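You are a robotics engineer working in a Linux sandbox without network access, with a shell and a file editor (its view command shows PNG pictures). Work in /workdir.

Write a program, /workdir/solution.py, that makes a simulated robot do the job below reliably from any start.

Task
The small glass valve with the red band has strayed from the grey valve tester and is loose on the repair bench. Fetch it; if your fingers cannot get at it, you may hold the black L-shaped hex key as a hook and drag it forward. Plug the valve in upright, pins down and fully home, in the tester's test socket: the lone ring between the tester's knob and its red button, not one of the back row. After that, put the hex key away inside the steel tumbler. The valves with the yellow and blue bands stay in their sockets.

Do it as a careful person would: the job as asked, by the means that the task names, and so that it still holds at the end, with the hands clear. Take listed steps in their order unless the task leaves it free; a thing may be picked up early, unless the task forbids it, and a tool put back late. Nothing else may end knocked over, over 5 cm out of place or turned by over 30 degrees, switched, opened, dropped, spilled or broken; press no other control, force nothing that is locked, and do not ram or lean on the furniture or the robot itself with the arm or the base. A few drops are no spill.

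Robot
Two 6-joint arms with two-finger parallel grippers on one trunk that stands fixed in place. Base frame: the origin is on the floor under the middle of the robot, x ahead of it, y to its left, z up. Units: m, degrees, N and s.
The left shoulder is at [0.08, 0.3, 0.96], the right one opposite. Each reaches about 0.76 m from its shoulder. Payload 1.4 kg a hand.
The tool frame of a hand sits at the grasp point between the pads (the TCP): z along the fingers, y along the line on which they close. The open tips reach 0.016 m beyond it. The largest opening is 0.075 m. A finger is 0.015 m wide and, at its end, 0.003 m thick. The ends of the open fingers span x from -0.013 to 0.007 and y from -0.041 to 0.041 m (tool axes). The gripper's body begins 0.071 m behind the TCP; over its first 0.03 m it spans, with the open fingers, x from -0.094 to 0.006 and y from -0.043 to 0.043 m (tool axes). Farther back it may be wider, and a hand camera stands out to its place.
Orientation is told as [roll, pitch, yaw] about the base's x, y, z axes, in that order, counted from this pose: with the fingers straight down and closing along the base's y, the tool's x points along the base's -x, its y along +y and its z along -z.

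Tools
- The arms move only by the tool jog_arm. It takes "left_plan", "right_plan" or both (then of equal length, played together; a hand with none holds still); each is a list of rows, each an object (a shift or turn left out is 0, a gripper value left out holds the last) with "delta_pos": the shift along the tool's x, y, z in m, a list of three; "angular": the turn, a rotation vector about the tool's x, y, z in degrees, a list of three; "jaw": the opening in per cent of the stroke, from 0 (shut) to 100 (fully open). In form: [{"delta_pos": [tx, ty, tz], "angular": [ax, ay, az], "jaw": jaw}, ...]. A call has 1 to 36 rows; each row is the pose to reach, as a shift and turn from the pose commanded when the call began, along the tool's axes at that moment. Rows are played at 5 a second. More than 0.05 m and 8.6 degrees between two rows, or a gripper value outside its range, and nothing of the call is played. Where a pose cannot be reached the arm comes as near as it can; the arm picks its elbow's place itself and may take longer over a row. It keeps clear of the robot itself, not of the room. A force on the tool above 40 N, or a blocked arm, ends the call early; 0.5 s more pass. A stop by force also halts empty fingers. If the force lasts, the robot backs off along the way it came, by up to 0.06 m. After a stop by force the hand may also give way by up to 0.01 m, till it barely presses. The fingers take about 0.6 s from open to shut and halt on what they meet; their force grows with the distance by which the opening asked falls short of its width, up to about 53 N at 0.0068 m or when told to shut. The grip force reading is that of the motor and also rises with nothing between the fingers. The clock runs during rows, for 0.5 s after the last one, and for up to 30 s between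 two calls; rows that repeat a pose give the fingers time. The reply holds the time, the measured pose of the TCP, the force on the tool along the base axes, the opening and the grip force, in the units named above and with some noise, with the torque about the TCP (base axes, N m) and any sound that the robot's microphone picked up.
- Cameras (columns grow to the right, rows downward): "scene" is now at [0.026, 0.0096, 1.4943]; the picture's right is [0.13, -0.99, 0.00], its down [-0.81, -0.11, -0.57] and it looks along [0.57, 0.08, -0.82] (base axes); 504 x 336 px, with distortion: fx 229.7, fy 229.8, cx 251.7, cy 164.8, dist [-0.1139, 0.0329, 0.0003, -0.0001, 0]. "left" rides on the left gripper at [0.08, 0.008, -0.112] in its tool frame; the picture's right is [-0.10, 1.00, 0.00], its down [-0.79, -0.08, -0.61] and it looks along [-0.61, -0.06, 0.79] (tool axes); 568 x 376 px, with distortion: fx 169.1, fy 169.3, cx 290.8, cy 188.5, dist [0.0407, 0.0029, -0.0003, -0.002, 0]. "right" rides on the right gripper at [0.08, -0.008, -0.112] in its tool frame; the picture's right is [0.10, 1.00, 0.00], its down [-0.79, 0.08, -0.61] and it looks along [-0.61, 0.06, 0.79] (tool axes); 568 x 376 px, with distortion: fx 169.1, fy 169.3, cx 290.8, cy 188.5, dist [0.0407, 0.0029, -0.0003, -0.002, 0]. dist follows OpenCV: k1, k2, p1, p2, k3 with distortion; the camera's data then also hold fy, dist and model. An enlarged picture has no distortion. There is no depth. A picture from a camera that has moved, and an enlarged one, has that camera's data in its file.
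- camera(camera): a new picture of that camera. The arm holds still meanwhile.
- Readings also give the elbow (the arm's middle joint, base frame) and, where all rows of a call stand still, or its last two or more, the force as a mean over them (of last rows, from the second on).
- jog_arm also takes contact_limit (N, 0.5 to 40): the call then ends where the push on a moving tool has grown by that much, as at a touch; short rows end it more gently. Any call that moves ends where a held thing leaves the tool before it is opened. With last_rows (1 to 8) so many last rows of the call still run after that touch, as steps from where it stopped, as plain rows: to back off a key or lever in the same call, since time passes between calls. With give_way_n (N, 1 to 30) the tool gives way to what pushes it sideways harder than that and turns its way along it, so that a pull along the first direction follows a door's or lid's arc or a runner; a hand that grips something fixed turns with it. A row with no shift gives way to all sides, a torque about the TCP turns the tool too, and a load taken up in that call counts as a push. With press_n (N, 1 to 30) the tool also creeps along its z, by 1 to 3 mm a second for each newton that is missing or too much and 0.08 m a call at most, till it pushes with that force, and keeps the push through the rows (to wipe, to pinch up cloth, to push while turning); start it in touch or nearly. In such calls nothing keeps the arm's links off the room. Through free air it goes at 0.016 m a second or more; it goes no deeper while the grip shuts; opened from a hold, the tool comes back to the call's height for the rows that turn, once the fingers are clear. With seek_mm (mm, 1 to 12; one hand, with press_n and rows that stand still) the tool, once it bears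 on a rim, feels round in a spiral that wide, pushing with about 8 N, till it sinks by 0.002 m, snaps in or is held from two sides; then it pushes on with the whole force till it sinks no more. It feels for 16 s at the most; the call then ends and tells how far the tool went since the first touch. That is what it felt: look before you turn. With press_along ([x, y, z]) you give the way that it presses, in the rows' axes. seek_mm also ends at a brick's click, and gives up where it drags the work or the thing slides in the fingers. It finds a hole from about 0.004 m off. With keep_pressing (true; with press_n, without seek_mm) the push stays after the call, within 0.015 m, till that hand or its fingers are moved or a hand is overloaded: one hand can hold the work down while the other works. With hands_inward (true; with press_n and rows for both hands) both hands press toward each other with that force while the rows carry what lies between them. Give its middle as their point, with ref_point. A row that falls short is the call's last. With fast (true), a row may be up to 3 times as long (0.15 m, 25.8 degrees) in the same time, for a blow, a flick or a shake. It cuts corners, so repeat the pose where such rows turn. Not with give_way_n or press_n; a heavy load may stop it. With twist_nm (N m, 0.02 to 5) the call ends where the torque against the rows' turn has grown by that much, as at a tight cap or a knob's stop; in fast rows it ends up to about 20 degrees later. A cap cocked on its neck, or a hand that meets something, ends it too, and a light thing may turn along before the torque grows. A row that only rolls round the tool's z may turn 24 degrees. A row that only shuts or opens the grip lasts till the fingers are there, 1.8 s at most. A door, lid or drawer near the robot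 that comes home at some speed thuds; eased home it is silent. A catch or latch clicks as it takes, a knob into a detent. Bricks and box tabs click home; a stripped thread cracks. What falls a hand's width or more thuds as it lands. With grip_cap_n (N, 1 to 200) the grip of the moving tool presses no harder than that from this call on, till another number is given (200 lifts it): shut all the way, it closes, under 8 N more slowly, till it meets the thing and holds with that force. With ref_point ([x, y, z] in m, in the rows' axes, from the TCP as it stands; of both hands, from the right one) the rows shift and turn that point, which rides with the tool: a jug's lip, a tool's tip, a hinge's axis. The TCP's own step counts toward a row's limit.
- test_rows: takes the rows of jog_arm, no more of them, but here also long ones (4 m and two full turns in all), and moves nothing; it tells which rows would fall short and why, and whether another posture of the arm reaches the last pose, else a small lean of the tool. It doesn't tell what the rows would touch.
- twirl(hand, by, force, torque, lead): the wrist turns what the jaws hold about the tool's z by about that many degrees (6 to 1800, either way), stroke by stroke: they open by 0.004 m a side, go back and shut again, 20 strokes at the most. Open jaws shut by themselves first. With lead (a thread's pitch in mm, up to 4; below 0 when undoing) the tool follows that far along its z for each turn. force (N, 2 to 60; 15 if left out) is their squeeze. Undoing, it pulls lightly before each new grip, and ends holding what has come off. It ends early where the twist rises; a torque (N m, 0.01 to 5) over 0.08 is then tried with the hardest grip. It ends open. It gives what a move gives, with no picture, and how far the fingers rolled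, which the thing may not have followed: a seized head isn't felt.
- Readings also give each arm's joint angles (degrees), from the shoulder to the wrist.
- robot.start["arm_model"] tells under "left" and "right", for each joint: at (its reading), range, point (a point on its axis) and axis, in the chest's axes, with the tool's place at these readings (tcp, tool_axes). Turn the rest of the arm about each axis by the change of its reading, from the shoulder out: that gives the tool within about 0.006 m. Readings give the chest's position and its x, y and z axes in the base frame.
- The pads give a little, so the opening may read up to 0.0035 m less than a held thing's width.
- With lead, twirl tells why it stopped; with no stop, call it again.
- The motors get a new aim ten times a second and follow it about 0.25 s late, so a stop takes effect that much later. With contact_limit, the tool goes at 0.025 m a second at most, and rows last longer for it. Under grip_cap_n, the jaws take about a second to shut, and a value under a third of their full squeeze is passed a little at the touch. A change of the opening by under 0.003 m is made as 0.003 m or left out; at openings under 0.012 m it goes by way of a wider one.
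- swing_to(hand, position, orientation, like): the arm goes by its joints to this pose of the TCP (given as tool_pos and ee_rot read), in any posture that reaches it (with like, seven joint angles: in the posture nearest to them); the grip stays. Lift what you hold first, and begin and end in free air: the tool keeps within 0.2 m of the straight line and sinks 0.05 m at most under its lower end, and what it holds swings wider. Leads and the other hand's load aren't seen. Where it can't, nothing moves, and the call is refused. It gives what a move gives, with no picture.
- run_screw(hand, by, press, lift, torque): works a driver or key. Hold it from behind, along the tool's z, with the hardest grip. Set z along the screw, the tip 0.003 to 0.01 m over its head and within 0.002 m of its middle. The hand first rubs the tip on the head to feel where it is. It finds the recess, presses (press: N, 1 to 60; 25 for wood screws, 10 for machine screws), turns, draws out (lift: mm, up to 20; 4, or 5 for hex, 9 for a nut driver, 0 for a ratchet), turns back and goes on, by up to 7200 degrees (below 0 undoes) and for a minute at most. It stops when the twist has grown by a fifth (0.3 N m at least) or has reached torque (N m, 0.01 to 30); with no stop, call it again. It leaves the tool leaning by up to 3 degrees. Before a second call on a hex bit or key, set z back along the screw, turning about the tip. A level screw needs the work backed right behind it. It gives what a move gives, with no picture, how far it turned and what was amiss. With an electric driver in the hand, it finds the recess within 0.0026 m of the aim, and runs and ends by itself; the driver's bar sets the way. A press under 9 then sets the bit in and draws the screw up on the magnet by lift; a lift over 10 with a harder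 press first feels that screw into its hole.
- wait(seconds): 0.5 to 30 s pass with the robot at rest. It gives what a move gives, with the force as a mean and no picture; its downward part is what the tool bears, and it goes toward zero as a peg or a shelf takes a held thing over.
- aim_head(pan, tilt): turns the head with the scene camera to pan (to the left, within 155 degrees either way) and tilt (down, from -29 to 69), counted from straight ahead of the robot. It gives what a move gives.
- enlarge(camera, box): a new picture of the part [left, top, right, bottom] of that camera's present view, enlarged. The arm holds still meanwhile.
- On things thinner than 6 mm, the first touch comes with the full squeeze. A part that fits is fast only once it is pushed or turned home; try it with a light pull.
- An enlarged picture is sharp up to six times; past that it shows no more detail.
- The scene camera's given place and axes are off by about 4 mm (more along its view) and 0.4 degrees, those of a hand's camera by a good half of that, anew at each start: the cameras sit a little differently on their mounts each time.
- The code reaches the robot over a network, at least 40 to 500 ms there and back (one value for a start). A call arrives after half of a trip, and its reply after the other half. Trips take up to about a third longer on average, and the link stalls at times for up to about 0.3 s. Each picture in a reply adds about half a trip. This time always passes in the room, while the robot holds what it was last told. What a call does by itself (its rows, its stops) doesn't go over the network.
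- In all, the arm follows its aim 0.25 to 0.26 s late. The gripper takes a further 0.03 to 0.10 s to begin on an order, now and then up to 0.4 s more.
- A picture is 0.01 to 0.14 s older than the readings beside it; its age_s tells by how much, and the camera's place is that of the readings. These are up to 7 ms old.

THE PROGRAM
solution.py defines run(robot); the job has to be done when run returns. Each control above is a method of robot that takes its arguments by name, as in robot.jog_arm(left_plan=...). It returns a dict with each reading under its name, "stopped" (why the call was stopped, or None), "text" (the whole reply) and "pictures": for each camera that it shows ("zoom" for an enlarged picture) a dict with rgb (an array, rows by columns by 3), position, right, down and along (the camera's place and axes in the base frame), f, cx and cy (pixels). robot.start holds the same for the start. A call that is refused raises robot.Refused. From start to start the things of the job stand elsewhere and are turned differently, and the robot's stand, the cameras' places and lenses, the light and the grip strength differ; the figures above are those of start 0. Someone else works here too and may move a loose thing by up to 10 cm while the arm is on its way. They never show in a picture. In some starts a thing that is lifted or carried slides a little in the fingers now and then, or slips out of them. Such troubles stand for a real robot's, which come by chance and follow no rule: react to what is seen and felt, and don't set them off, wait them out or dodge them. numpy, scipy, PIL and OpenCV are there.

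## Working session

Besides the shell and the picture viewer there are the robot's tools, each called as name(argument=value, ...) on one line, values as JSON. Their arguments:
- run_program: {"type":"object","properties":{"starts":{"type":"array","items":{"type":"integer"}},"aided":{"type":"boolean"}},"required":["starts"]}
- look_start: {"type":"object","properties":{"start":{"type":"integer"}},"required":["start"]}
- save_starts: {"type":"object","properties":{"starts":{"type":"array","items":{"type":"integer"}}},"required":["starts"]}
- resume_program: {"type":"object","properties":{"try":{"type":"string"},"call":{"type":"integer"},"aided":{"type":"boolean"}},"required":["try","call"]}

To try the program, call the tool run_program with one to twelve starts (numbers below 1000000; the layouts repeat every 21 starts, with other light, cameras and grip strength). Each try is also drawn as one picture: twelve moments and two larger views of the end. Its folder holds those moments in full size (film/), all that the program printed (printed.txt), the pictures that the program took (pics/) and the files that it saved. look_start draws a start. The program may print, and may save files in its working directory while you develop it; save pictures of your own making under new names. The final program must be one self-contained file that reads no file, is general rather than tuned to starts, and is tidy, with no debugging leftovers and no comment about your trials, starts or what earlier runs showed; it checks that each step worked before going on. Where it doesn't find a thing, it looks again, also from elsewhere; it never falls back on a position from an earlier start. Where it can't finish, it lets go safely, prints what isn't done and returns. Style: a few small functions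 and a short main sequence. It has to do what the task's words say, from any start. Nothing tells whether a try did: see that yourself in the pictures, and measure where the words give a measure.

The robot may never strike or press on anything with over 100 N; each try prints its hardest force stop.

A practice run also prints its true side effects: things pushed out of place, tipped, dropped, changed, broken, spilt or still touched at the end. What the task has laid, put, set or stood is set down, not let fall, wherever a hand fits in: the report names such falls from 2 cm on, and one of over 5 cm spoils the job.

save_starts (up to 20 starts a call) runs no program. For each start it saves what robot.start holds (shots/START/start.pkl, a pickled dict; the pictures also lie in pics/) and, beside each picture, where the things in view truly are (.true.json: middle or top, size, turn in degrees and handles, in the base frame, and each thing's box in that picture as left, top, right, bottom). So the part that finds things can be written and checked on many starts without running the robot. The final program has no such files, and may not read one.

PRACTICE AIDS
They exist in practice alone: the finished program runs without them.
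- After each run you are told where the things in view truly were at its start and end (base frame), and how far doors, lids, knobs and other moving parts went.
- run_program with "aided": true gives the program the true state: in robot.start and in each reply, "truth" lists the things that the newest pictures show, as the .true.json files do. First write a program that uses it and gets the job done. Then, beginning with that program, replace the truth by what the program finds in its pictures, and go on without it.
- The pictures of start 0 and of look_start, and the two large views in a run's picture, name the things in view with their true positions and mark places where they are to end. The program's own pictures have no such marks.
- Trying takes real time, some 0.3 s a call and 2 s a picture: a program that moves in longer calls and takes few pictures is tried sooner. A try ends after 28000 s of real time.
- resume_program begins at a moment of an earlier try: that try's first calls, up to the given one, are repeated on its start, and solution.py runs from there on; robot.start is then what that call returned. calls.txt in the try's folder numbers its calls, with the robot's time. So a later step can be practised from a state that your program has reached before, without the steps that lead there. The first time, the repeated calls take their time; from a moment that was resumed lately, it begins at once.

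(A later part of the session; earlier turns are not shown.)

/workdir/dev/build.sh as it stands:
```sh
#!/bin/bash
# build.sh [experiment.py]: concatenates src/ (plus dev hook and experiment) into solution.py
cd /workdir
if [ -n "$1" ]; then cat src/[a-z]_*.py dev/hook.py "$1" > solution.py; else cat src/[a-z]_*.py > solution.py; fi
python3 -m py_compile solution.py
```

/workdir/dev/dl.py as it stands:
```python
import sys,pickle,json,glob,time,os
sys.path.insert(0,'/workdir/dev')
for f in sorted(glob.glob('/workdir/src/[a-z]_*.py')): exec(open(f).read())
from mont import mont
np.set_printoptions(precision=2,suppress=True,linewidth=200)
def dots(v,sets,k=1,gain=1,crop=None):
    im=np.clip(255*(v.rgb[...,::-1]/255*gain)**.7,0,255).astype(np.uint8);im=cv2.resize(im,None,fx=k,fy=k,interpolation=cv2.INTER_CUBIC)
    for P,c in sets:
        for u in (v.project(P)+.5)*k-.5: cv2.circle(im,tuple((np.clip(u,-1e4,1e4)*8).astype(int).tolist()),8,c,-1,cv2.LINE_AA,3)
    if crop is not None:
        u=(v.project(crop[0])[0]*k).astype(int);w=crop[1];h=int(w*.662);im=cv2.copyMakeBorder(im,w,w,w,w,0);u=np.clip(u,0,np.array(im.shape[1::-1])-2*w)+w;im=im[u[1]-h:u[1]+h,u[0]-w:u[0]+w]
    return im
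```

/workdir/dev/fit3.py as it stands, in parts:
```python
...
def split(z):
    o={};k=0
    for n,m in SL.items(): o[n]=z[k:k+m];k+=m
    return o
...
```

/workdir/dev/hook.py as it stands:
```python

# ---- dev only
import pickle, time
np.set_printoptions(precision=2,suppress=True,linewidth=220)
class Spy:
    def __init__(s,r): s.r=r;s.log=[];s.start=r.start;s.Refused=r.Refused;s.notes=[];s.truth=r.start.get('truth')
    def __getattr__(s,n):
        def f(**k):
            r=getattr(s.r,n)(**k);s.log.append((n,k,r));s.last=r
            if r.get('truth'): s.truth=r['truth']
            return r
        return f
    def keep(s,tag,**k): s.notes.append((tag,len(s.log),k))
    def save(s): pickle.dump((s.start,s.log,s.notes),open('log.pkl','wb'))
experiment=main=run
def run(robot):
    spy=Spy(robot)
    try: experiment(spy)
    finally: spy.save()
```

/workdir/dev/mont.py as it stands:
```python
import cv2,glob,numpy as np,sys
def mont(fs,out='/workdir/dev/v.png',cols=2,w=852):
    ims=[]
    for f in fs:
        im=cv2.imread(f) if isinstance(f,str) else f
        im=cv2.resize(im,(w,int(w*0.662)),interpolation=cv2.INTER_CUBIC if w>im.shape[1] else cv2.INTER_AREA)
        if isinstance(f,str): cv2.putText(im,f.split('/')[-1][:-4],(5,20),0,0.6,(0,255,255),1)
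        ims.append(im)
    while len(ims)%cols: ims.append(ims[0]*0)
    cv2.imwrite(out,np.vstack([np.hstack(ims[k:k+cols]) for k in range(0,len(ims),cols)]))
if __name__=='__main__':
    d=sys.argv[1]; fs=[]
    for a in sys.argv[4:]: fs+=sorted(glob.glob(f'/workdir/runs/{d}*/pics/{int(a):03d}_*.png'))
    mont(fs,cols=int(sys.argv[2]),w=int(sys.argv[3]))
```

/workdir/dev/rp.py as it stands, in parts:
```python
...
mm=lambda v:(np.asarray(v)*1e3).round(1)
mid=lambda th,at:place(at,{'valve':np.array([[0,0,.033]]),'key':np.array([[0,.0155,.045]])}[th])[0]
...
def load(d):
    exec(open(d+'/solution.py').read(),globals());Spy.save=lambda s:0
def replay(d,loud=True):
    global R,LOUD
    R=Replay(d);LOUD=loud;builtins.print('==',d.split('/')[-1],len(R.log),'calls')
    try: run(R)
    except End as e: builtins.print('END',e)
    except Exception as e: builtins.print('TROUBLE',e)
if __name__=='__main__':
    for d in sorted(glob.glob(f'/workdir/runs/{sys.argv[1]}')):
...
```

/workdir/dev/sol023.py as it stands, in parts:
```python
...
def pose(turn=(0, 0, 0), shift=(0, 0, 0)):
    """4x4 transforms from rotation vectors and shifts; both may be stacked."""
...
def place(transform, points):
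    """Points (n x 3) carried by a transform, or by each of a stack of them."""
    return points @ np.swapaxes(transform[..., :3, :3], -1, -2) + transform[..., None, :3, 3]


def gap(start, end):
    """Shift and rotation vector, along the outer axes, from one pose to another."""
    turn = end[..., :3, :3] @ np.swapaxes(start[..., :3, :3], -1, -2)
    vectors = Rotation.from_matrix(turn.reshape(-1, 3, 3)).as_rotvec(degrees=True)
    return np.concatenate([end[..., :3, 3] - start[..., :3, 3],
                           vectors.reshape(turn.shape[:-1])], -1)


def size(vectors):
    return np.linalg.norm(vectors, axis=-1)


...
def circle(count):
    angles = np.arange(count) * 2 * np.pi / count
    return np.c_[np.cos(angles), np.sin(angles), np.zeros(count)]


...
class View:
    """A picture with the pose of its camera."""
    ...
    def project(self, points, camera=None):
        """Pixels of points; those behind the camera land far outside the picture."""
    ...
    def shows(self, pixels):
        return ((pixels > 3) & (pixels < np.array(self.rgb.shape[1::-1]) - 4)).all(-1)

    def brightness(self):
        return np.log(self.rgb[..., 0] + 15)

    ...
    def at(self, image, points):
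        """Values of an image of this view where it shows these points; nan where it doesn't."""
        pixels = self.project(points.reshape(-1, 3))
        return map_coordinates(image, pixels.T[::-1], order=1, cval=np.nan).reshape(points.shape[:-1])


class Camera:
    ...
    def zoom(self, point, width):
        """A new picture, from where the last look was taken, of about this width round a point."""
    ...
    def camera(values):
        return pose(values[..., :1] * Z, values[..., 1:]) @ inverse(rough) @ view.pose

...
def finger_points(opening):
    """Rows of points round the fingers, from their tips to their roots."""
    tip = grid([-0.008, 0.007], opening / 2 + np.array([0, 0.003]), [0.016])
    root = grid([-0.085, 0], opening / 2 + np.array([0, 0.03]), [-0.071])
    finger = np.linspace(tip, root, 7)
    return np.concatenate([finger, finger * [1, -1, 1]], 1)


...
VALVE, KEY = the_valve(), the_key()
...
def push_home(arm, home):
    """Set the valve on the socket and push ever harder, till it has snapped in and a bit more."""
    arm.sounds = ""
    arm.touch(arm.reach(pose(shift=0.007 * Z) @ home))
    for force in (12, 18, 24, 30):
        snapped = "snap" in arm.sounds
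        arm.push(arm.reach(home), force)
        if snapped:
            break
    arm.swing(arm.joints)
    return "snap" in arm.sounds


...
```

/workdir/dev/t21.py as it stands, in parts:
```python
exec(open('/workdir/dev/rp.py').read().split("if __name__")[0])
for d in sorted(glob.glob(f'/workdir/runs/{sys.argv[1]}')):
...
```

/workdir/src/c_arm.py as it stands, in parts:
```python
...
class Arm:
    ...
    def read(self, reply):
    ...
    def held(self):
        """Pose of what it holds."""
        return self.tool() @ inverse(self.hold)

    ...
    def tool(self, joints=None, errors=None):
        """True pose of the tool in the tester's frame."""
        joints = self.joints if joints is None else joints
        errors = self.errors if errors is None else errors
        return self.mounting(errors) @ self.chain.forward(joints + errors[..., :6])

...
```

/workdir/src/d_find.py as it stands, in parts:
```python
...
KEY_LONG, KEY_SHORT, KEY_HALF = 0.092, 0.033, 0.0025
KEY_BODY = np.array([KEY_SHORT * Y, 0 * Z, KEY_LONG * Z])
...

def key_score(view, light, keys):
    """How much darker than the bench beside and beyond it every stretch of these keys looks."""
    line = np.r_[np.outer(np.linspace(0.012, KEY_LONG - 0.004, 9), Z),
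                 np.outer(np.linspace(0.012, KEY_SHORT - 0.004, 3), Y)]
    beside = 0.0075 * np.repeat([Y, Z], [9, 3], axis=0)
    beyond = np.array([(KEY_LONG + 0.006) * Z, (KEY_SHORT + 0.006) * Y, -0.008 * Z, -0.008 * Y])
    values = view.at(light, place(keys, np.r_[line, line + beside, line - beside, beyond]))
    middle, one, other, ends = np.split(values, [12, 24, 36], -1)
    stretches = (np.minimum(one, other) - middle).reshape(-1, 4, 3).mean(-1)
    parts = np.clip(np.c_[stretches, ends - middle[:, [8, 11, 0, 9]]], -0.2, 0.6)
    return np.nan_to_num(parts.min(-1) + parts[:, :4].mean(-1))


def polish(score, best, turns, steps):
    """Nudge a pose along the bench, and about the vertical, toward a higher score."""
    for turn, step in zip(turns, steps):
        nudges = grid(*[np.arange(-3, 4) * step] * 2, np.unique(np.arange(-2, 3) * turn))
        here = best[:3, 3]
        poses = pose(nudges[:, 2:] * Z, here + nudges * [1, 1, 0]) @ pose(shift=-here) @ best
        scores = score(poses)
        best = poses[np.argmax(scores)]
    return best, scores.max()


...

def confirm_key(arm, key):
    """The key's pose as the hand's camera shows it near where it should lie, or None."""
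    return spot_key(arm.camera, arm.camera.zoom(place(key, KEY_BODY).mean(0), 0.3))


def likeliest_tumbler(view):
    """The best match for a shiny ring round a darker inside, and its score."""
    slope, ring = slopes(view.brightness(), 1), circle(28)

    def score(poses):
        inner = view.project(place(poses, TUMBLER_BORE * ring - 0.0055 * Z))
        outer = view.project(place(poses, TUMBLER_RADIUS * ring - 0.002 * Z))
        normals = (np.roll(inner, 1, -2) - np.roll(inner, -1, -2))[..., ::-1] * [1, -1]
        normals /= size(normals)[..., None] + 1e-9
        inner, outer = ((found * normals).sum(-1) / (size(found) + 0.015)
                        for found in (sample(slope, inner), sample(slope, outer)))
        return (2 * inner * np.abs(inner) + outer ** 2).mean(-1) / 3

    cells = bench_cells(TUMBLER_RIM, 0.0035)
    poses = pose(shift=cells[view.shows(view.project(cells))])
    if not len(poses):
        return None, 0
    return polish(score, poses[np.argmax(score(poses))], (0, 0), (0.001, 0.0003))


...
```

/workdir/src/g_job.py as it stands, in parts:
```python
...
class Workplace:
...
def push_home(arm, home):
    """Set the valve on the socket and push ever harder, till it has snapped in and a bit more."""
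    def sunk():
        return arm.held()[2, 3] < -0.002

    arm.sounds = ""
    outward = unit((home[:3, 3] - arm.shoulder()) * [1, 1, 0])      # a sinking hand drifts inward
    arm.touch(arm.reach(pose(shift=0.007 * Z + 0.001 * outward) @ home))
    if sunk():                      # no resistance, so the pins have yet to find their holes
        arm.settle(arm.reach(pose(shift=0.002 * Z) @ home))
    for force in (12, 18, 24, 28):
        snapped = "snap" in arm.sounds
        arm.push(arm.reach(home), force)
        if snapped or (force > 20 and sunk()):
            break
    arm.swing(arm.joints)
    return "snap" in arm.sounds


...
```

View /workdir/dev/v.png

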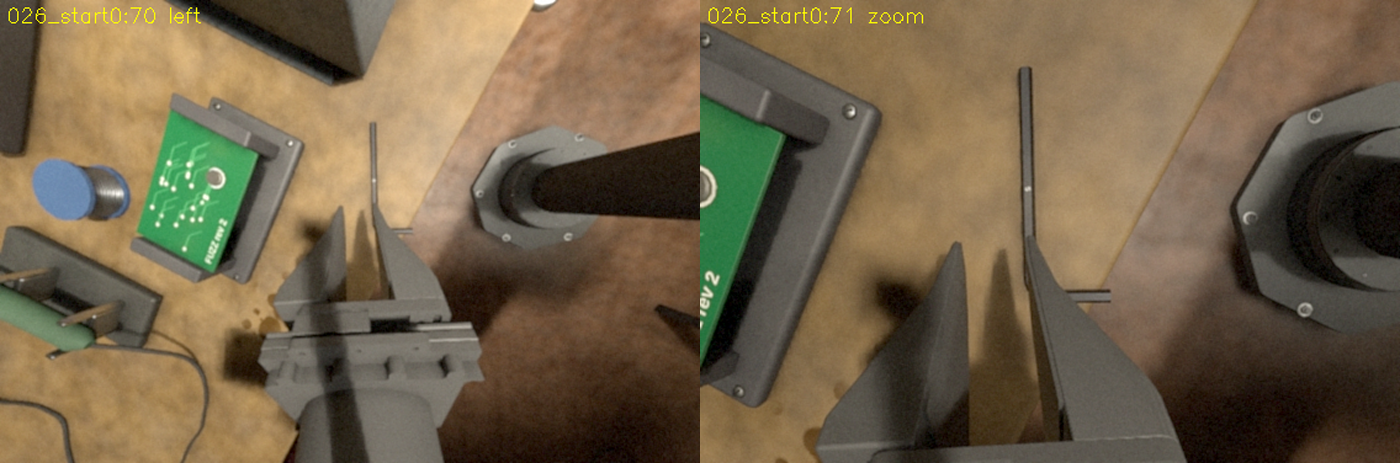

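```bash
cd /workdir && python3 - <<'E'
p='src/d_find.py';s=open(p).read()
a=s.index('def key_score');b=s.index('def polish')
s=s[:a]+'''def key_score(view, light, keys, hidden=0):
    """How much darker than the bench beside and beyond it every stretch of these keys looks.
    So many of its four stretches may be out of sight."""
    line = np.r_[np.outer(np.linspace(0.012, KEY_LONG - 0.004, 9), Z),
                 np.outer(np.linspace(0.012, KEY_SHORT - 0.004, 3), Y)]
    beside = 0.0075 * np.repeat([Y, Z], [9, 3], axis=0)
    beyond = np.array([(KEY_LONG + 0.006) * Z, (KEY_SHORT + 0.006) * Y, -0.008 * Z, -0.008 * Y])
    values = view.at(light, place(keys, np.r_[line, line + beside, line - beside, beyond]))
    middle, one, other, ends = np.split(values, [12, 24, 36], -1)
    stretches = (np.minimum(one, other) - middle).reshape(-1, 4, 3).mean(-1)
    parts = np.ma.masked_invalid(np.clip(np.c_[stretches, ends - middle[:, [8, 11, 0, 9]]], -0.2, 0.6))
    enough = (parts[:, :4].count(-1) >= 4 - hidden) & (parts[:, 4:].count(-1) >= 4 - 1.5 * hidden)
    return (parts.min(-1) + parts[:, :4].mean(-1)).filled(0) * enough


'''+s[b:]
a=s.index('def confirm_key');b=s.index('def likeliest_tumbler')
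s=s[:a]+'''def confirm_key(arm, key):
    """The key's pose if the hand's camera shows it, past the fingers, about there; else None."""
    view = arm.camera.zoom(place(key, KEY_BODY).mean(0), 0.25)
    light = cv2.GaussianBlur(view.brightness(), (0, 0), 0.7)
    for finger in np.split(finger_points(arm.opening), 2, axis=1):
        pixels = view.project(place(arm.tool(), finger.reshape(-1, 3)))
        cv2.fillConvexPoly(light, cv2.convexHull(pixels.astype(np.int32)), np.nan)
    key, score = polish(lambda keys: key_score(view, light, keys, hidden=2), key,
                        (2, 1, 0.5), (0.002, 0.001, 0.0005))
    return key if score > 0.85 else None


'''+s[b:]
open(p,'w').write(s)
p='src/g_job.py';s=open(p).read()
s=s.replace('''    def sunk():
        return arm.held()[2, 3] < -0.002

''','')
s=s.replace('''    if sunk():                      # no resistance, so the pins have yet to find their holes
''','''    if arm.held()[2, 3] < -0.002:   # it sank unresisted, so the pins have yet to find their holes
''')
s=s.replace('''    for force in (12, 18, 24, 28):''','''    for force in (14, 20, 25, 30, 36):''')
s=s.replace('''        if snapped or (force > 20 and sunk()):
''','''        if snapped:
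''')
open(p,'w').write(s)
E
cat dev/vw.py | head -50
```

```text
# walk(run): every picture of a logged run as (call, cam, View, truth dict, arm), with the current src
exec(open('/workdir/dev/dl.py').read())
class _R: pass
def truth_frame(start,log):
    al=[t for r in [start]+[l[2] for l in log] for t in r.get('truth') or []]
    g=lambda n:next((np.array(t['centre']) for t in al if t['name']==n),None)
    so,kn=g('valve tester test socket'),g('heater voltage knob')
    if so is None or kn is None:
        v0=next(t for t in al if t['name']=='banded valve' and t['centre'][2]<.86);return pose(v0['yaw']*Z,v0['centre'])@pose(shift=[-.074,-.26,.037])
    return pose(np.round((bearing(kn-so)-90)/5)*5*Z,[so[0],so[1],.89])
def eat(S,r,truth,i):
    for t in r.get('truth') or []:
        c=place(inverse(S),np.array([t['centre']]))[0]
        n={'banded valve':'valve','hex key':'key','steel tumbler':'tumbler'}.get(t['name'])
        if n is None or(n=='valve' and abs(c[0]-.115)<.002 and abs(c[2]-.028)<.002 and min(abs(c[1]-.07),abs(c[1]-.02))<.002):continue
        truth[n]=(c,dict(t,yaw=t['yaw']-bearing(S[:3,0])),i)
def walk(d,state=None):
    d=glob.glob(f'/workdir/runs/*{d}')[0] if '/' not in d else d
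    start,log,_=pickle.load(open(d+'/log.pkl','rb'));r=_R();r.start=start
    if state: r.start,A,base,S=pickle.load(open(f'/workdir/dev/{state}.pkl','rb'))
    else: S=truth_frame(start,log);base=None
    arms={s:Arm(r,s) for s in('left','right')};truth={};eat(S,start,truth,0)
    if state:
        for s,a in arms.items(): a.base=base;a.__dict__.update(A.get(s,{}))
    for i,(n,k,rep) in enumerate(log):
        eat(S,rep,truth,i+1)
        if n not in('camera','enlarge'):
            for a in arms.values(): a.read(rep)
            continue
        cam=k['camera'];p=rep['pictures'][cam if n=='camera' else 'zoom'];tag=cam+('*' if n=='enlarge' else '')
        if cam=='scene':
            if base is None:
                if n=='camera': rough=guess_tester(View(p,camera_pose(p)));continue
                T=locate_tester(View(p,camera_pose(p)),rough)
                if T is None: continue
                base=inverse(T)
                for a in arms.values(): a.base=base
            yield i+1,tag,View(p,base@camera_pose(p)),dict(truth),None
        else:
            a=arms[cam];v=View(p,a.camera.locate(p))
            yield i+1,tag,(a.correct(v) if n=='camera' or size(v.on_level([252,168],0)[0])<.08 else v),dict(truth),a
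mm=lambda v:(np.asarray(v)*1e3).round(1)
```

```bash
cd /workdir && cat > dev/t22.py <<'E'
# new confirm_key on logged hovers
exec(open('/workdir/dev/rp.py').read().split("if __name__")[0])
import copy
cases=[]
for d in sorted(sum((glob.glob(f'/workdir/runs/{g}') for g in sys.argv[1:]),[])):
    load(d);old=KEY.confirm
    def conf(a,key):
        p=R.log[R.i][2]['pictures']['zoom'];v=View(p,a.camera.locate(p))
        cases.append((d.split('/')[-1],R.i,p,v.pose,a.tool(),a.opening,key,R.tr('key')));return old(a,key)
    KEY.confirm=conf;replay(d,False)
exec(open('/workdir/dev/dl.py').read())
rng=np.random.default_rng(0)
for name,i,p,vp,tool,op,key,tr in cases:
    class A:
        opening=op
        class camera: zoom=staticmethod(lambda *a:View(p,vp))
        tool=staticmethod(lambda:tool)
    sc=[];op_=polish
    def polish(*a):
        r=op_(*a);sc.append(r[1]);return r
    k=confirm_key(A,key)
    for _ in range(12): confirm_key(A,pose(shift=rng.uniform(.025,.08)*circle(36)[rng.integers(36)])@key)
    polish=op_
    print(name,i,'score %.2f'%sc[0],None if k is None else (mm(mid('key',k)-mid('key',key))[:2],round(gap(key,k)[5],1)),'scene',mm(mid('key',key)).round(),tr,'false max %.2f'%max(sc[1:]))
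E
python3 dev/t22.py '026*' '023*' | grep -v -E "^(==|Trying)"| cut -c1-200
```

```text
023_start11 182 score 1.20 (array([1.6, 3. ]), np.float64(1.0)) scene [-128.  213.  -68.] [-124  215  -68] yaw68 tilt0 false max 1.02
023_start4 76 score 1.13 (array([1.6, 0.4]), np.float64(1.5)) scene [-118.  251.  -68.] [-115  252  -68] yaw123 tilt0 false max 0.32
026_start0 70 score 1.20 (array([-1.7, -5.3]), np.float64(-1.5)) scene [-119.  221.  -68.] [-117  221  -68] yaw118 tilt0 false max 0.47
026_start3 68 score 0.39 None scene [-80. 202. -68.] [-77 202 -68] yaw-151 tilt0 false max 0.25
026_start5 68 score -0.03 None scene [-92. 208. -68.] [-98 236 -68] yaw-42 tilt0 false max 0.30
026_start5 76 score 1.20 (array([-4.5,  1. ]), np.float64(-0.0)) scene [-99. 236. -68.] [-98 236 -68] yaw-42 tilt0 false max 0.17
026_start6 73 score 0.12 None scene [-89. 285. -68.] [-81 334 -68] yaw-25 tilt0 false max 1.20
026_start6 87 score 1.20 (array([-1.2,  0.1]), np.float64(2.0)) scene [-82. 336. -68.] [-81 334 -68] yaw-25 tilt0 false max 0.82
026_start6 109 score 1.20 (array([ 0.3, -2.5]), np.float64(1.5)) scene [-77. 346. -68.] [-74 343 -68] yaw-25 tilt0 false max 0.52
026_start7 64 score 1.13 (array([0.8, 3.9]), np.float64(-1.0)) scene [-129.  196.  -68.] [-126  199  -68] yaw80 tilt0 false max 0.32
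026_start9 69 score 1.11 (array([ 3.3, -4.8]), np.float64(5.0)) scene [-84. 132. -68.] [-82 133 -68] yaw-111 tilt0 false max 0.60
```

```bash
cd /workdir && python3 - <<'E'
p='src/d_find.py';s=open(p).read()
s=s.replace('''    enough = (parts[:, :4].count(-1) >= 4 - hidden) & (parts[:, 4:].count(-1) >= 4 - 1.5 * hidden)
''','''    enough = (parts[:, :4].count(-1) >= 4 - hidden) & (parts[:, 3:5].count(-1) > 0)
''')
s=s.replace('''    So many of its four stretches may be out of sight."""''','''    So many of its four stretches may be out of sight, if one end of the long arm shows."""''')
s=s.replace('''    key, score = polish(lambda keys: key_score(view, light, keys, hidden=2), key,
                        (2, 1, 0.5), (0.002, 0.001, 0.0005))
    return key if score > 0.85 else None
''','''
    def score(keys):
        return key_score(view, light, keys, hidden=2) - 10 * size(place(keys - key, KEY_BODY)).mean(-1)

    seen, best = polish(score, key, (2, 1, 0.5), (0.002, 0.001, 0.0005))
    return seen if best > 0.8 else None
''')
open(p,'w').write(s)
E
python3 dev/t22.py '026*' '023*' | grep -v -E "^(==|Trying)"| cut -c1-200; dev/build.sh dev/x0.py
```

```text
023_start11 182 score 1.17 (array([1.5, 3. ]), np.float64(-0.0)) scene [-128.  213.  -68.] [-124  215  -68] yaw68 tilt0 false max 0.97
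023_start4 76 score 1.12 (array([1.6, 0.4]), np.float64(1.5)) scene [-118.  251.  -68.] [-115  252  -68] yaw123 tilt0 false max 0.21
026_start0 70 score 1.16 (array([ 1.9, -2.8]), np.float64(-2.0)) scene [-119.  221.  -68.] [-117  221  -68] yaw118 tilt0 false max 0.26
026_start3 68 score 0.33 None scene [-80. 202. -68.] [-77 202 -68] yaw-151 tilt0 false max 0.18
026_start5 68 score -0.12 None scene [-92. 208. -68.] [-98 236 -68] yaw-42 tilt0 false max 0.17
026_start5 76 score 1.18 (array([-2.3,  0.2]), np.float64(1.0)) scene [-99. 236. -68.] [-98 236 -68] yaw-42 tilt0 false max 0.08
026_start6 73 score 0.04 None scene [-89. 285. -68.] [-81 334 -68] yaw-25 tilt0 false max 1.16
026_start6 87 score 1.19 (array([-1.2,  0.1]), np.float64(2.0)) scene [-82. 336. -68.] [-81 334 -68] yaw-25 tilt0 false max 0.73
026_start6 109 score 1.18 (array([-0.2, -2. ]), np.float64(2.0)) scene [-77. 346. -68.] [-74 343 -68] yaw-25 tilt0 false max 0.38
026_start7 64 score 1.11 (array([-0.2,  0.4]), np.float64(-1.0)) scene [-129.  196.  -68.] [-126  199  -68] yaw80 tilt0 false max 0.21
026_start9 69 score 1.04 (array([ 0., -2.]), np.float64(5.5)) scene [-84. 132. -68.] [-82 133 -68] yaw-111 tilt0 false max 0.45
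```

run_program(starts=[44,29,31,12,34,36,37,40], aided=true)

```text
start 44: the program ran to its end; ended at 221 s after 98 calls; force stops 0; side effects: none; picture: runs/027_start44/film.png
truly, at the start (base frame, m): banded valve middle [0.304, 0.686, 0.853], turned 45.0 degrees; valve tester test socket middle [0.436, 0.45, 0.892], turned -45.0 degrees; hex key middle [0.209, 0.53, 0.822], turned -71.0 degrees; steel tumbler middle [0.598, 0.222, 0.865], turned -75.0 degrees; small parts drawer middle [0.132, 0.768, 0.716], slid to 0.0 (shut 0.0, open 0.3); soldering iron middle [0.213, 0.892, 0.863], turned -45.0 degrees; solder reel middle [0.28, 0.803, 0.834], turned 45.0 degrees; soldering iron stand middle [0.195, 0.874, 0.846], turned -45.0 degrees; iron cord middle [0.032, 0.912, 0.826]; heater voltage knob middle [0.368, 0.517, 0.899], turned to 0.0 degrees (shut 0.0, open 120.0); banded valve middle [0.467, 0.581, 0.918], turned -45.0 degrees; extractor power switch middle [0.441, 0.787, 0.861], turned to -7.0 degrees (shut -7.0, open 7.0); fume extractor middle [0.436, 0.846, 0.917], turned -45.0 degrees; extractor fan middle [0.441, 0.851, 0.935], turned to -0.0 degrees (shut 0.0, open 360.0); banded valve middle [0.503, 0.545, 0.918], turned -45.0 degrees
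truly, at the end (base frame, m): banded valve middle [0.436, 0.45, 0.918], turned 7.0 degrees; hex key middle [0.606, 0.216, 0.868], turned 166.0 degrees; steel tumbler middle [0.597, 0.221, 0.865], turned -75.0 degrees; soldering iron middle [0.213, 0.892, 0.863], turned -45.0 degrees; heater voltage knob middle [0.368, 0.517, 0.899], turned to 0.0 degrees (shut 0.0, open 120.0); solder reel middle [0.28, 0.803, 0.834], turned 45.0 degrees; iron cord middle [0.032, 0.912, 0.826]; soldering iron stand middle [0.195, 0.874, 0.846], turned -45.0 degrees; small parts drawer middle [0.132, 0.768, 0.716], slid to 0.0 (shut 0.0, open 0.3)
truly, parts that move: small parts drawer slides from 0 (shut) to 300 (open) mm: 0 at the start, 0 to 0 on the way, 0 at the end; heater voltage knob turns from 0 (shut) to 120 (open) degrees: 0 at the start, 0 to 0 on the way, 0 at the end; extractor power switch turns from -7 (shut) to 7 (open) degrees: -7 at the start, -7 to -7 on the way, -7 at the end; extractor fan turns from 0 (shut) to 360 (open) degrees: -0 at the start, -0 to -0 on the way, -0 at the end; emission test button slides from 0 (shut) to 3 (open) mm: -0 at the start, -0 to -0 on the way, -0 at the end; shorts test button slides from 0 (shut) to 3 (open) mm: -0 at the start, -0 to -0 on the way, -0 at the end; valve tester power switch turns from -7 (shut) to 7 (open) degrees: -7 at the start, -7 to -7 on the way, -7 at the end; string drawer slides from 0 (shut) to 300 (open) mm: 0 at the start, 0 to 0 on the way, 0 at the end

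start 29: the program ran to its end; ended at 211 s after 100 calls; force stops 0; side effects: none; picture: runs/027_start29/film.png
truly, at the start (base frame, m): banded valve middle [0.7, 0.37, 0.853], turned 0.0 degrees; valve tester test socket middle [0.626, 0.11, 0.892], turned -90.0 degrees; hex key middle [0.525, 0.423, 0.822], turned -16.0 degrees; steel tumbler middle [0.534, -0.186, 0.864], turned -45.0 degrees; pickup winder crank middle [0.548, -0.32, 0.895], turned to 0.0 degrees (shut 0.0, open 360.0); turns counter reset button middle [0.608, -0.29, 0.944], slid to -0.0 (shut 0.0, open 0.003); heater voltage knob middle [0.626, 0.205, 0.899], turned to 0.0 degrees (shut 0.0, open 120.0); crimping lever middle [0.599, -0.5, 1.007], turned to -50.0 degrees (shut -50.0, open 3.0); valve tester power switch middle [0.626, -0.09, 0.896], turned to -7.0 degrees (shut -7.0, open 7.0); pickup bobbin middle [0.716, -0.29, 0.895], turned to 0.0 degrees (shut 0.0, open 360.0); shorts test button middle [0.621, -0.035, 0.894], slid to -0.0 (shut 0.0, open 0.003); waxing sponge middle [0.536, -0.62, 0.836]; emission test button middle [0.621, 0.02, 0.894], slid to -0.0 (shut 0.0, open 0.003); banded valve middle [0.741, 0.18, 0.918], turned -90.0 degrees; banded valve middle [0.741, 0.13, 0.918], turned -90.0 degrees; string drawer middle [0.636, 0.05, 0.716], slid to 0.0 (shut 0.0, open 0.3)
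truly, at the end (base frame, m): banded valve middle [0.626, 0.11, 0.918], turned -24.0 degrees; hex key middle [0.546, -0.188, 0.869], turned -101.0 degrees; steel tumbler middle [0.535, -0.187, 0.864], turned -46.0 degrees; crimping lever middle [0.599, -0.5, 1.007], turned to -50.0 degrees (shut -50.0, open 3.0); waxing sponge middle [0.536, -0.62, 0.836]; pickup winder crank middle [0.548, -0.32, 0.895], turned to 0.0 degrees (shut 0.0, open 360.0); turns counter reset button middle [0.608, -0.29, 0.944], slid to -0.0 (shut 0.0, open 0.003)
truly, parts that move: pickup winder crank turns from 0 (shut) to 360 (open) degrees: 0 at the start, 0 to 0 on the way, 0 at the end; turns counter reset button slides from 0 (shut) to 3 (open) mm: -0 at the start, -0 to -0 on the way, -0 at the end; heater voltage knob turns from 0 (shut) to 120 (open) degrees: 0 at the start, 0 to 0 on the way, 0 at the end; crimping lever turns from -50 (shut) to 3 (open) degrees: -50 at the start, -50 to -50 on the way, -50 at the end; valve tester power switch turns from -7 (shut) to 7 (open) degrees: -7 at the start, -7 to -7 on the way, -7 at the end; pickup bobbin turns from 0 (shut) to 360 (open) degrees: 0 at the start, 0 to 0 on the way, 0 at the end; shorts test button slides from 0 (shut) to 3 (open) mm: -0 at the start, -0 to -0 on the way, -0 at the end; emission test button slides from 0 (shut) to 3 (open) mm: -0 at the start, -0 to -0 on the way, -0 at the end
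Trying again, as the left hand has no room there with the valve.

start 31: the program ran to its end; ended at 272 s after 139 calls; force stops 0; side effects: none; picture: runs/027_start31/film.png
truly, at the start (base frame, m): banded valve middle [0.7, 0.27, 0.853], turned 0.0 degrees; valve tester test socket middle [0.626, 0.01, 0.892], turned -90.0 degrees; hex key middle [0.567, 0.299, 0.822], turned 84.0 degrees; steel tumbler middle [0.515, -0.291, 0.864], turned 75.0 degrees; pickup winder crank middle [0.548, -0.42, 0.895], turned to 0.0 degrees (shut 0.0, open 360.0); turns counter reset button middle [0.608, -0.39, 0.944], slid to -0.0 (shut 0.0, open 0.003); valve tester power switch middle [0.626, -0.19, 0.896], turned to -7.0 degrees (shut -7.0, open 7.0); shorts test button middle [0.621, -0.135, 0.894], slid to -0.0 (shut 0.0, open 0.003); heater voltage knob middle [0.626, 0.105, 0.899], turned to 0.0 degrees (shut 0.0, open 120.0); emission test button middle [0.621, -0.08, 0.894], slid to -0.0 (shut 0.0, open 0.003); small parts drawer middle [0.636, 0.45, 0.716], slid to 0.0 (shut 0.0, open 0.3); solder reel middle [0.766, 0.37, 0.834], turned 0.0 degrees; crimping lever middle [0.599, -0.6, 1.007], turned to -50.0 degrees (shut -50.0, open 3.0); string drawer middle [0.636, -0.05, 0.716], slid to 0.0 (shut 0.0, open 0.3); soldering iron middle [0.781, 0.48, 0.863], turned -90.0 degrees; soldering iron stand middle [0.756, 0.48, 0.846], turned -90.0 degrees
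truly, at the end (base frame, m): banded valve middle [0.625, 0.01, 0.918], turned -19.0 degrees; valve tester test socket middle [0.626, 0.01, 0.892], turned -90.0 degrees; hex key middle [0.567, 0.299, 0.822], turned 84.0 degrees; steel tumbler middle [0.515, -0.291, 0.864], turned 75.0 degrees; small parts drawer middle [0.636, 0.45, 0.716], slid to 0.0 (shut 0.0, open 0.3); solder reel middle [0.766, 0.37, 0.834], turned 0.0 degrees; soldering iron middle [0.781, 0.48, 0.863], turned -90.0 degrees; soldering iron stand middle [0.756, 0.48, 0.846], turned -90.0 degrees; heater voltage knob middle [0.626, 0.105, 0.899], turned to 0.0 degrees (shut 0.0, open 120.0); iron cord middle [0.667, 0.622, 0.826]; banded valve middle [0.741, 0.08, 0.918], turned -90.0 degrees; banded valve middle [0.741, 0.03, 0.918], turned -90.0 degrees; fume extractor middle [0.906, 0.29, 0.917], turned -90.0 degrees; extractor fan middle [0.914, 0.29, 0.935], turned to -0.0 degrees (shut 0.0, open 360.0); iron temperature knob middle [0.852, 0.61, 0.848], turned to 0.0 degrees (shut 0.0, open 180.0); string drawer middle [0.636, -0.05, 0.716], slid to 0.0 (shut 0.0, open 0.3)
truly, parts that move: pickup winder crank turns from 0 (shut) to 360 (open) degrees: 0 at the start, 0 to 0 on the way, 0 at the end; turns counter reset button slides from 0 (shut) to 3 (open) mm: -0 at the start, -0 to -0 on the way, -0 at the end; valve tester power switch turns from -7 (shut) to 7 (open) degrees: -7 at the start, -7 to -7 on the way, -7 at the end; shorts test button slides from 0 (shut) to 3 (open) mm: -0 at the start, -0 to -0 on the way, -0 at the end; heater voltage knob turns from 0 (shut) to 120 (open) degrees: 0 at the start, 0 to 0 on the way, 0 at the end; emission test button slides from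 0 (shut) to 3 (open) mm: -0 at the start, -0 to -0 on the way, -0 at the end; small parts drawer slides from 0 (shut) to 300 (open) mm: 0 at the start, 0 to 0 on the way, 0 at the end; crimping lever turns from -50 (shut) to 3 (open) degrees: -50 at the start, -50 to -50 on the way, -50 at the end
Trying again, as the key is not in the fingers.
Trying again, as the key is not in the fingers.
Trying again, as the key is not in the fingers.
Not done: putting the key away, as the key is not in the fingers.

start 12: the program ran to its end; ended at 198 s after 91 calls; force stops 0; side effects: none; picture: runs/027_start12/film.png
truly, at the start (base frame, m): banded valve middle [0.7, 0.32, 0.853], turned 0.0 degrees; valve tester test socket middle [0.626, 0.06, 0.892], turned -90.0 degrees; hex key middle [0.511, 0.223, 0.822], turned 63.0 degrees; steel tumbler middle [0.512, -0.236, 0.864], turned -60.0 degrees; heater voltage knob middle [0.626, 0.155, 0.899], turned to 0.0 degrees (shut 0.0, open 120.0); valve tester power switch middle [0.626, -0.14, 0.896], turned to -7.0 degrees (shut -7.0, open 7.0); shorts test button middle [0.621, -0.085, 0.894], slid to -0.0 (shut 0.0, open 0.003); pickup bobbin middle [0.716, -0.34, 0.895], turned to 0.0 degrees (shut 0.0, open 360.0); crimping lever middle [0.599, -0.55, 1.007], turned to -50.0 degrees (shut -50.0, open 3.0); emission test button middle [0.621, -0.03, 0.894], slid to -0.0 (shut 0.0, open 0.003); small parts drawer middle [0.636, 0.5, 0.716], slid to 0.0 (shut 0.0, open 0.3); banded valve middle [0.741, 0.13, 0.918], turned -90.0 degrees; solder reel middle [0.766, 0.42, 0.834], turned 0.0 degrees; waxing sponge middle [0.536, -0.67, 0.836]; banded valve middle [0.741, 0.08, 0.918], turned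 -90.0 degrees; string drawer middle [0.636, 0.0, 0.716], slid to 0.0 (shut 0.0, open 0.3)
truly, at the end (base frame, m): banded valve middle [0.627, 0.06, 0.918], turned -27.0 degrees; valve tester test socket middle [0.626, 0.06, 0.892], turned -90.0 degrees; hex key middle [0.517, -0.242, 0.869], turned 143.0 degrees; steel tumbler middle [0.511, -0.235, 0.864], turned -64.0 degrees; crimping lever middle [0.599, -0.55, 1.007], turned to -50.0 degrees (shut -50.0, open 3.0); pickup winder crank middle [0.548, -0.37, 0.895], turned to 0.0 degrees (shut 0.0, open 360.0); waxing sponge middle [0.536, -0.67, 0.836]; turns counter reset button middle [0.608, -0.34, 0.944], slid to -0.0 (shut 0.0, open 0.003)
truly, parts that move: heater voltage knob turns from 0 (shut) to 120 (open) degrees: 0 at the start, 0 to 0 on the way, 0 at the end; valve tester power switch turns from -7 (shut) to 7 (open) degrees: -7 at the start, -7 to -7 on the way, -7 at the end; shorts test button slides from 0 (shut) to 3 (open) mm: -0 at the start, -0 to -0 on the way, -0 at the end; pickup bobbin turns from 0 (shut) to 360 (open) degrees: 0 at the start, 0 to 0 on the way, 0 at the end; crimping lever turns from -50 (shut) to 3 (open) degrees: -50 at the start, -50 to -50 on the way, -50 at the end; emission test button slides from 0 (shut) to 3 (open) mm: -0 at the start, -0 to -0 on the way, -0 at the end; small parts drawer slides from 0 (shut) to 300 (open) mm: 0 at the start, 0 to 0 on the way, 0 at the end; string drawer slides from 0 (shut) to 300 (open) mm: 0 at the start, 0 to 0 on the way, 0 at the end

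start 34: the program ran to its end; ended at 281 s after 145 calls; force stops 0; side effects: none; picture: runs/027_start34/film.png
truly, at the start (base frame, m): banded valve middle [0.7, 0.22, 0.853], turned 0.0 degrees; valve tester test socket middle [0.626, -0.04, 0.892], turned -90.0 degrees; hex key middle [0.519, 0.067, 0.822], turned -64.0 degrees; steel tumbler middle [0.514, -0.151, 0.864], turned 69.0 degrees; pickup winder crank middle [0.548, -0.47, 0.895], turned to 0.0 degrees (shut 0.0, open 360.0); valve tester power switch middle [0.626, -0.24, 0.896], turned to -7.0 degrees (shut -7.0, open 7.0); shorts test button middle [0.621, -0.185, 0.894], slid to -0.0 (shut 0.0, open 0.003); turns counter reset button middle [0.608, -0.44, 0.944], slid to -0.0 (shut 0.0, open 0.003); emission test button middle [0.621, -0.13, 0.894], slid to -0.0 (shut 0.0, open 0.003); small parts drawer middle [0.636, 0.4, 0.716], slid to 0.0 (shut 0.0, open 0.3); heater voltage knob middle [0.626, 0.055, 0.899], turned to 0.0 degrees (shut 0.0, open 120.0); string drawer middle [0.636, -0.1, 0.716], slid to 0.0 (shut 0.0, open 0.3); soldering iron middle [0.781, 0.43, 0.863], turned -90.0 degrees; solder reel middle [0.766, 0.32, 0.834], turned 0.0 degrees; soldering iron stand middle [0.756, 0.43, 0.846], turned -90.0 degrees; iron cord middle [0.667, 0.572, 0.826]
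truly, at the end (base frame, m): banded valve middle [0.626, -0.04, 0.918], turned -23.0 degrees; valve tester test socket middle [0.626, -0.04, 0.892], turned -90.0 degrees; hex key middle [0.52, -0.148, 0.872], turned -151.0 degrees; steel tumbler middle [0.514, -0.151, 0.864], turned 69.0 degrees; pickup winder crank middle [0.548, -0.47, 0.895], turned to 0.0 degrees (shut 0.0, open 360.0); crimping lever middle [0.599, -0.65, 1.007], turned to -50.0 degrees (shut -50.0, open 3.0); turns counter reset button middle [0.608, -0.44, 0.944], slid to -0.0 (shut 0.0, open 0.003); waxing sponge middle [0.536, -0.77, 0.836]
truly, parts that move: pickup winder crank turns from 0 (shut) to 360 (open) degrees: 0 at the start, 0 to 0 on the way, 0 at the end; valve tester power switch turns from -7 (shut) to 7 (open) degrees: -7 at the start, -7 to -7 on the way, -7 at the end; shorts test button slides from 0 (shut) to 3 (open) mm: -0 at the start, -0 to -0 on the way, -0 at the end; turns counter reset button slides from 0 (shut) to 3 (open) mm: -0 at the start, -0 to -0 on the way, -0 at the end; emission test button slides from 0 (shut) to 3 (open) mm: -0 at the start, -0 to -0 on the way, -0 at the end; small parts drawer slides from 0 (shut) to 300 (open) mm: 0 at the start, 0 to 0 on the way, 0 at the end; heater voltage knob turns from 0 (shut) to 120 (open) degrees: 0 at the start, 0 to 0 on the way, 0 at the end; string drawer slides from 0 (shut) to 300 (open) mm: 0 at the start, 0 to 0 on the way, 0 at the end
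Trying again, as the key is not in the fingers.

start 36: the program ran to its end; ended at 195 s after 97 calls; force stops 0; side effects: none; picture: runs/027_start36/film.png
truly, at the start (base frame, m): banded valve middle [0.7, 0.27, 0.853], turned 0.0 degrees; valve tester test socket middle [0.626, 0.01, 0.892], turned -90.0 degrees; hex key middle [0.516, 0.218, 0.822], turned 146.0 degrees; steel tumbler middle [0.53, -0.086, 0.864], turned -95.0 degrees; pickup winder crank middle [0.548, -0.42, 0.895], turned to 0.0 degrees (shut 0.0, open 360.0); turns counter reset button middle [0.608, -0.39, 0.944], slid to -0.0 (shut 0.0, open 0.003); valve tester power switch middle [0.626, -0.19, 0.896], turned to -7.0 degrees (shut -7.0, open 7.0); shorts test button middle [0.621, -0.135, 0.894], slid to -0.0 (shut 0.0, open 0.003); heater voltage knob middle [0.626, 0.105, 0.899], turned to 0.0 degrees (shut 0.0, open 120.0); emission test button middle [0.621, -0.08, 0.894], slid to -0.0 (shut 0.0, open 0.003); small parts drawer middle [0.636, 0.45, 0.716], slid to 0.0 (shut 0.0, open 0.3); solder reel middle [0.766, 0.37, 0.834], turned 0.0 degrees; crimping lever middle [0.599, -0.6, 1.007], turned to -50.0 degrees (shut -50.0, open 3.0); string drawer middle [0.636, -0.05, 0.716], slid to 0.0 (shut 0.0, open 0.3); soldering iron middle [0.781, 0.48, 0.863], turned -90.0 degrees; soldering iron stand middle [0.756, 0.48, 0.846], turned -90.0 degrees
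truly, at the end (base frame, m): banded valve middle [0.626, 0.01, 0.918], turned -24.0 degrees; hex key middle [0.519, -0.082, 0.87], turned -91.0 degrees; steel tumbler middle [0.53, -0.086, 0.864], turned -95.0 degrees; crimping lever middle [0.599, -0.6, 1.007], turned to -50.0 degrees (shut -50.0, open 3.0); pickup winder crank middle [0.548, -0.42, 0.895], turned to 0.0 degrees (shut 0.0, open 360.0); waxing sponge middle [0.536, -0.72, 0.836]
truly, parts that move: pickup winder crank turns from 0 (shut) to 360 (open) degrees: 0 at the start, 0 to 0 on the way, 0 at the end; turns counter reset button slides from 0 (shut) to 3 (open) mm: -0 at the start, -0 to -0 on the way, -0 at the end; valve tester power switch turns from -7 (shut) to 7 (open) degrees: -7 at the start, -7 to -7 on the way, -7 at the end; shorts test button slides from 0 (shut) to 3 (open) mm: -0 at the start, -0 to -0 on the way, -0 at the end; heater voltage knob turns from 0 (shut) to 120 (open) degrees: 0 at the start, 0 to 0 on the way, 0 at the end; emission test button slides from 0 (shut) to 3 (open) mm: -0 at the start, -0 to -0 on the way, -0 at the end; small parts drawer slides from 0 (shut) to 300 (open) mm: 0 at the start, 0 to 0 on the way, 0 at the end; crimping lever turns from -50 (shut) to 3 (open) degrees: -50 at the start, -50 to -50 on the way, -50 at the end

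start 37: the program ran to its end; ended at 285 s after 137 calls; force stops 0; side effects: none; picture: runs/027_start37/film.png
truly, at the start (base frame, m): banded valve middle [0.7, 0.22, 0.853], turned 0.0 degrees; valve tester test socket middle [0.626, -0.04, 0.892], turned -90.0 degrees; hex key middle [0.549, 0.299, 0.822], turned -119.0 degrees; steel tumbler middle [0.53, -0.089, 0.864], turned 135.0 degrees; pickup winder crank middle [0.548, -0.47, 0.895], turned to 0.0 degrees (shut 0.0, open 360.0); valve tester power switch middle [0.626, -0.24, 0.896], turned to -7.0 degrees (shut -7.0, open 7.0); shorts test button middle [0.621, -0.185, 0.894], slid to -0.0 (shut 0.0, open 0.003); turns counter reset button middle [0.608, -0.44, 0.944], slid to -0.0 (shut 0.0, open 0.003); emission test button middle [0.621, -0.13, 0.894], slid to -0.0 (shut 0.0, open 0.003); small parts drawer middle [0.636, 0.4, 0.716], slid to 0.0 (shut 0.0, open 0.3); heater voltage knob middle [0.626, 0.055, 0.899], turned to 0.0 degrees (shut 0.0, open 120.0); pickup bobbin middle [0.716, -0.44, 0.895], turned to 0.0 degrees (shut 0.0, open 360.0); string drawer middle [0.636, -0.1, 0.716], slid to 0.0 (shut 0.0, open 0.3); soldering iron middle [0.781, 0.43, 0.863], turned -90.0 degrees; solder reel middle [0.766, 0.32, 0.834], turned 0.0 degrees; soldering iron stand middle [0.756, 0.43, 0.846], turned -90.0 degrees
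truly, at the end (base frame, m): banded valve middle [0.626, -0.04, 0.918], turned -14.0 degrees; valve tester test socket middle [0.626, -0.04, 0.892], turned -90.0 degrees; hex key middle [0.555, -0.082, 0.869], turned -43.0 degrees; steel tumbler middle [0.53, -0.089, 0.864], turned 135.0 degrees; pickup winder crank middle [0.548, -0.47, 0.895], turned to 0.0 degrees (shut 0.0, open 360.0); turns counter reset button middle [0.608, -0.44, 0.944], slid to -0.0 (shut 0.0, open 0.003); crimping lever middle [0.599, -0.65, 1.007], turned to -50.0 degrees (shut -50.0, open 3.0); waxing sponge middle [0.536, -0.77, 0.836]; valve tester power switch middle [0.626, -0.24, 0.896], turned to -7.0 degrees (shut -7.0, open 7.0); pickup bobbin middle [0.716, -0.44, 0.895], turned to 0.0 degrees (shut 0.0, open 360.0)
truly, parts that move: pickup winder crank turns from 0 (shut) to 360 (open) degrees: 0 at the start, 0 to 0 on the way, 0 at the end; valve tester power switch turns from -7 (shut) to 7 (open) degrees: -7 at the start, -7 to -7 on the way, -7 at the end; shorts test button slides from 0 (shut) to 3 (open) mm: -0 at the start, -0 to -0 on the way, -0 at the end; turns counter reset button slides from 0 (shut) to 3 (open) mm: -0 at the start, -0 to -0 on the way, -0 at the end; emission test button slides from 0 (shut) to 3 (open) mm: -0 at the start, -0 to -0 on the way, -0 at the end; small parts drawer slides from 0 (shut) to 300 (open) mm: 0 at the start, 0 to 0 on the way, 0 at the end; heater voltage knob turns from 0 (shut) to 120 (open) degrees: 0 at the start, 0 to 0 on the way, 0 at the end; pickup bobbin turns from 0 (shut) to 360 (open) degrees: 0 at the start, 0 to 0 on the way, 0 at the end
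Trying again, as the left hand has no room there with the valve.
Trying again, as the key is not in the fingers.

start 40: the program ran to its end; ended at 224 s after 127 calls; force stops 0; side effects: none; picture: runs/027_start40/film.png
truly, at the start (base frame, m): banded valve middle [0.7, 0.12, 0.853], turned 0.0 degrees; valve tester test socket middle [0.626, -0.14, 0.892], turned -90.0 degrees; hex key middle [0.544, 0.091, 0.822], turned 34.0 degrees; steel tumbler middle [0.526, -0.263, 0.864], turned 15.0 degrees; shorts test button middle [0.621, -0.285, 0.894], slid to -0.0 (shut 0.0, open 0.003); emission test button middle [0.621, -0.23, 0.894], slid to -0.0 (shut 0.0, open 0.003); small parts drawer middle [0.636, 0.3, 0.716], slid to 0.0 (shut 0.0, open 0.3); string drawer middle [0.636, -0.2, 0.716], slid to 0.0 (shut 0.0, open 0.3); pickup winder crank middle [0.548, -0.57, 0.895], turned to 0.0 degrees (shut 0.0, open 360.0); iron cord middle [0.667, 0.472, 0.826]; turns counter reset button middle [0.608, -0.54, 0.944], slid to -0.0 (shut 0.0, open 0.003); heater voltage knob middle [0.626, -0.045, 0.899], turned to 0.0 degrees (shut 0.0, open 120.0); soldering iron middle [0.781, 0.33, 0.863], turned -90.0 degrees; soldering iron stand middle [0.756, 0.33, 0.846], turned -90.0 degrees; solder reel middle [0.766, 0.22, 0.834], turned 0.0 degrees; banded valve middle [0.741, -0.12, 0.918], turned -90.0 degrees
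truly, at the end (base frame, m): banded valve middle [0.627, -0.14, 0.918], turned -41.0 degrees; valve tester test socket middle [0.626, -0.14, 0.892], turned -90.0 degrees; hex key middle [0.533, -0.264, 0.871], turned 155.0 degrees; steel tumbler middle [0.526, -0.262, 0.864], turned 12.0 degrees; pickup winder crank middle [0.548, -0.57, 0.895], turned to 0.0 degrees (shut 0.0, open 360.0)
truly, parts that move: shorts test button slides from 0 (shut) to 3 (open) mm: -0 at the start, -0 to -0 on the way, -0 at the end; emission test button slides from 0 (shut) to 3 (open) mm: -0 at the start, -0 to -0 on the way, -0 at the end; small parts drawer slides from 0 (shut) to 300 (open) mm: 0 at the start, 0 to 0 on the way, 0 at the end; string drawer slides from 0 (shut) to 300 (open) mm: 0 at the start, 0 to 0 on the way, 0 at the end; pickup winder crank turns from 0 (shut) to 360 (open) degrees: 0 at the start, 0 to 0 on the way, 0 at the end; turns counter reset button slides from 0 (shut) to 3 (open) mm: -0 at the start, -0 to -0 on the way, -0 at the end; heater voltage knob turns from 0 (shut) to 120 (open) degrees: 0 at the start, 0 to 0 on the way, 0 at the end; supply power switch turns from -7 (shut) to 7 (open) degrees: -7 at the start, -7 to -7 on the way, -7 at the end
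```

```bash
cd /workdir; python3 dev/rp.py '027_start31' 2>&1 | grep -v -E "^[0-9]+ (tum|body) " | awk '$1>55' | cut -c1-150; python3 dev/rp.py '027_start29' 2>&1 | grep -v -E "^[0-9]+ (key|tum|body) " | head -12| cut -c1-150
```

```text
== 027_start31 139 calls
61 measured [-1.8  0.5 28.8] [-2.1  1.6] exp [-0.  0. 28.] [-1  0 28] yaw-19 tilt1
64 key 0.98 [-60. 288. -68.] [-59 289 -68] yaw84 tilt0
65 key 1.18 [-60. 287. -68.] [-59 289 -68] yaw84 tilt0
65 plan key left hold 106 None
69 confirm key None
72 key 1.03 [-60. 288. -68.] [-59 289 -68] yaw84 tilt0
73 key 1.16 [-60. 287. -68.] [-59 289 -68] yaw84 tilt0
78 touch [-1.7  0.2 -8.8] tips -8.9
Trying again, as the key is not in the fingers.
84 key 1.01 [-60. 288. -68.] [-59 289 -68] yaw84 tilt0
85 key 1.14 [-60. 288. -68.] [-59 289 -68] yaw84 tilt0
85 plan key left hold 106 None
89 confirm key None
92 key 1.00 [-60. 288. -68.] [-59 289 -68] yaw84 tilt0
93 key 1.17 [-60. 287. -68.] [-59 289 -68] yaw84 tilt0
98 touch [-1.9  0.3 -8.1] tips -8.2
Trying again, as the key is not in the fingers.
104 key 1.08 [-60. 288. -68.] [-59 289 -68] yaw84 tilt0
105 key 1.16 [-60. 288. -68.] [-59 289 -68] yaw84 tilt0
105 plan key left hold 106 None
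109 confirm key None
112 key 1.08 [-60. 288. -68.] [-59 289 -68] yaw84 tilt0
113 key 1.19 [-60. 288. -68.] [-59 289 -68] yaw84 tilt0
118 touch [-2.9  0.3 -8.8] tips -8.9
Trying again, as the key is not in the fingers.
124 key 1.05 [-60. 288. -68.] [-59 289 -68] yaw84 tilt0
125 key 1.18 [-60. 287. -68.] [-59 289 -68] yaw84 tilt0
125 plan key left hold 106 None
129 confirm key None
132 key 1.02 [-60. 288. -68.] [-59 289 -68] yaw84 tilt0
133 key 1.11 [-60. 288. -68.] [-59 289 -68] yaw84 tilt0
138 touch [-2.9  0.4 -8.5] tips -8.7
Not done: putting the key away, as the key is not in the fingers.
== 027_start29 100 calls
13 plan valve left hold 10 None
25 cal left None [ 0.   0.  -1.4 -3.4  1.6 -1.3 -0.1  0.5 -0.1] [-27.  -3.  -3.]
Trying again, as the left hand has no room there with the valve.
32 plan valve left hold 14 None
36 confirm valve [ 74.4 259.7 -37. ]
42 grip 19.9 [ 74.3 260.2 -37. ]
43   moved valve [ 80 261   8] yaw0 tilt4
43 grip 19.9 [ 79.5 260.5   8.8]
44   moved valve [ 1  1 67] yaw-24 tilt1
45   moved valve [-1  2 55] yaw-24 tilt0
46   moved valve [-1  3 44] yaw-24 tilt0
```

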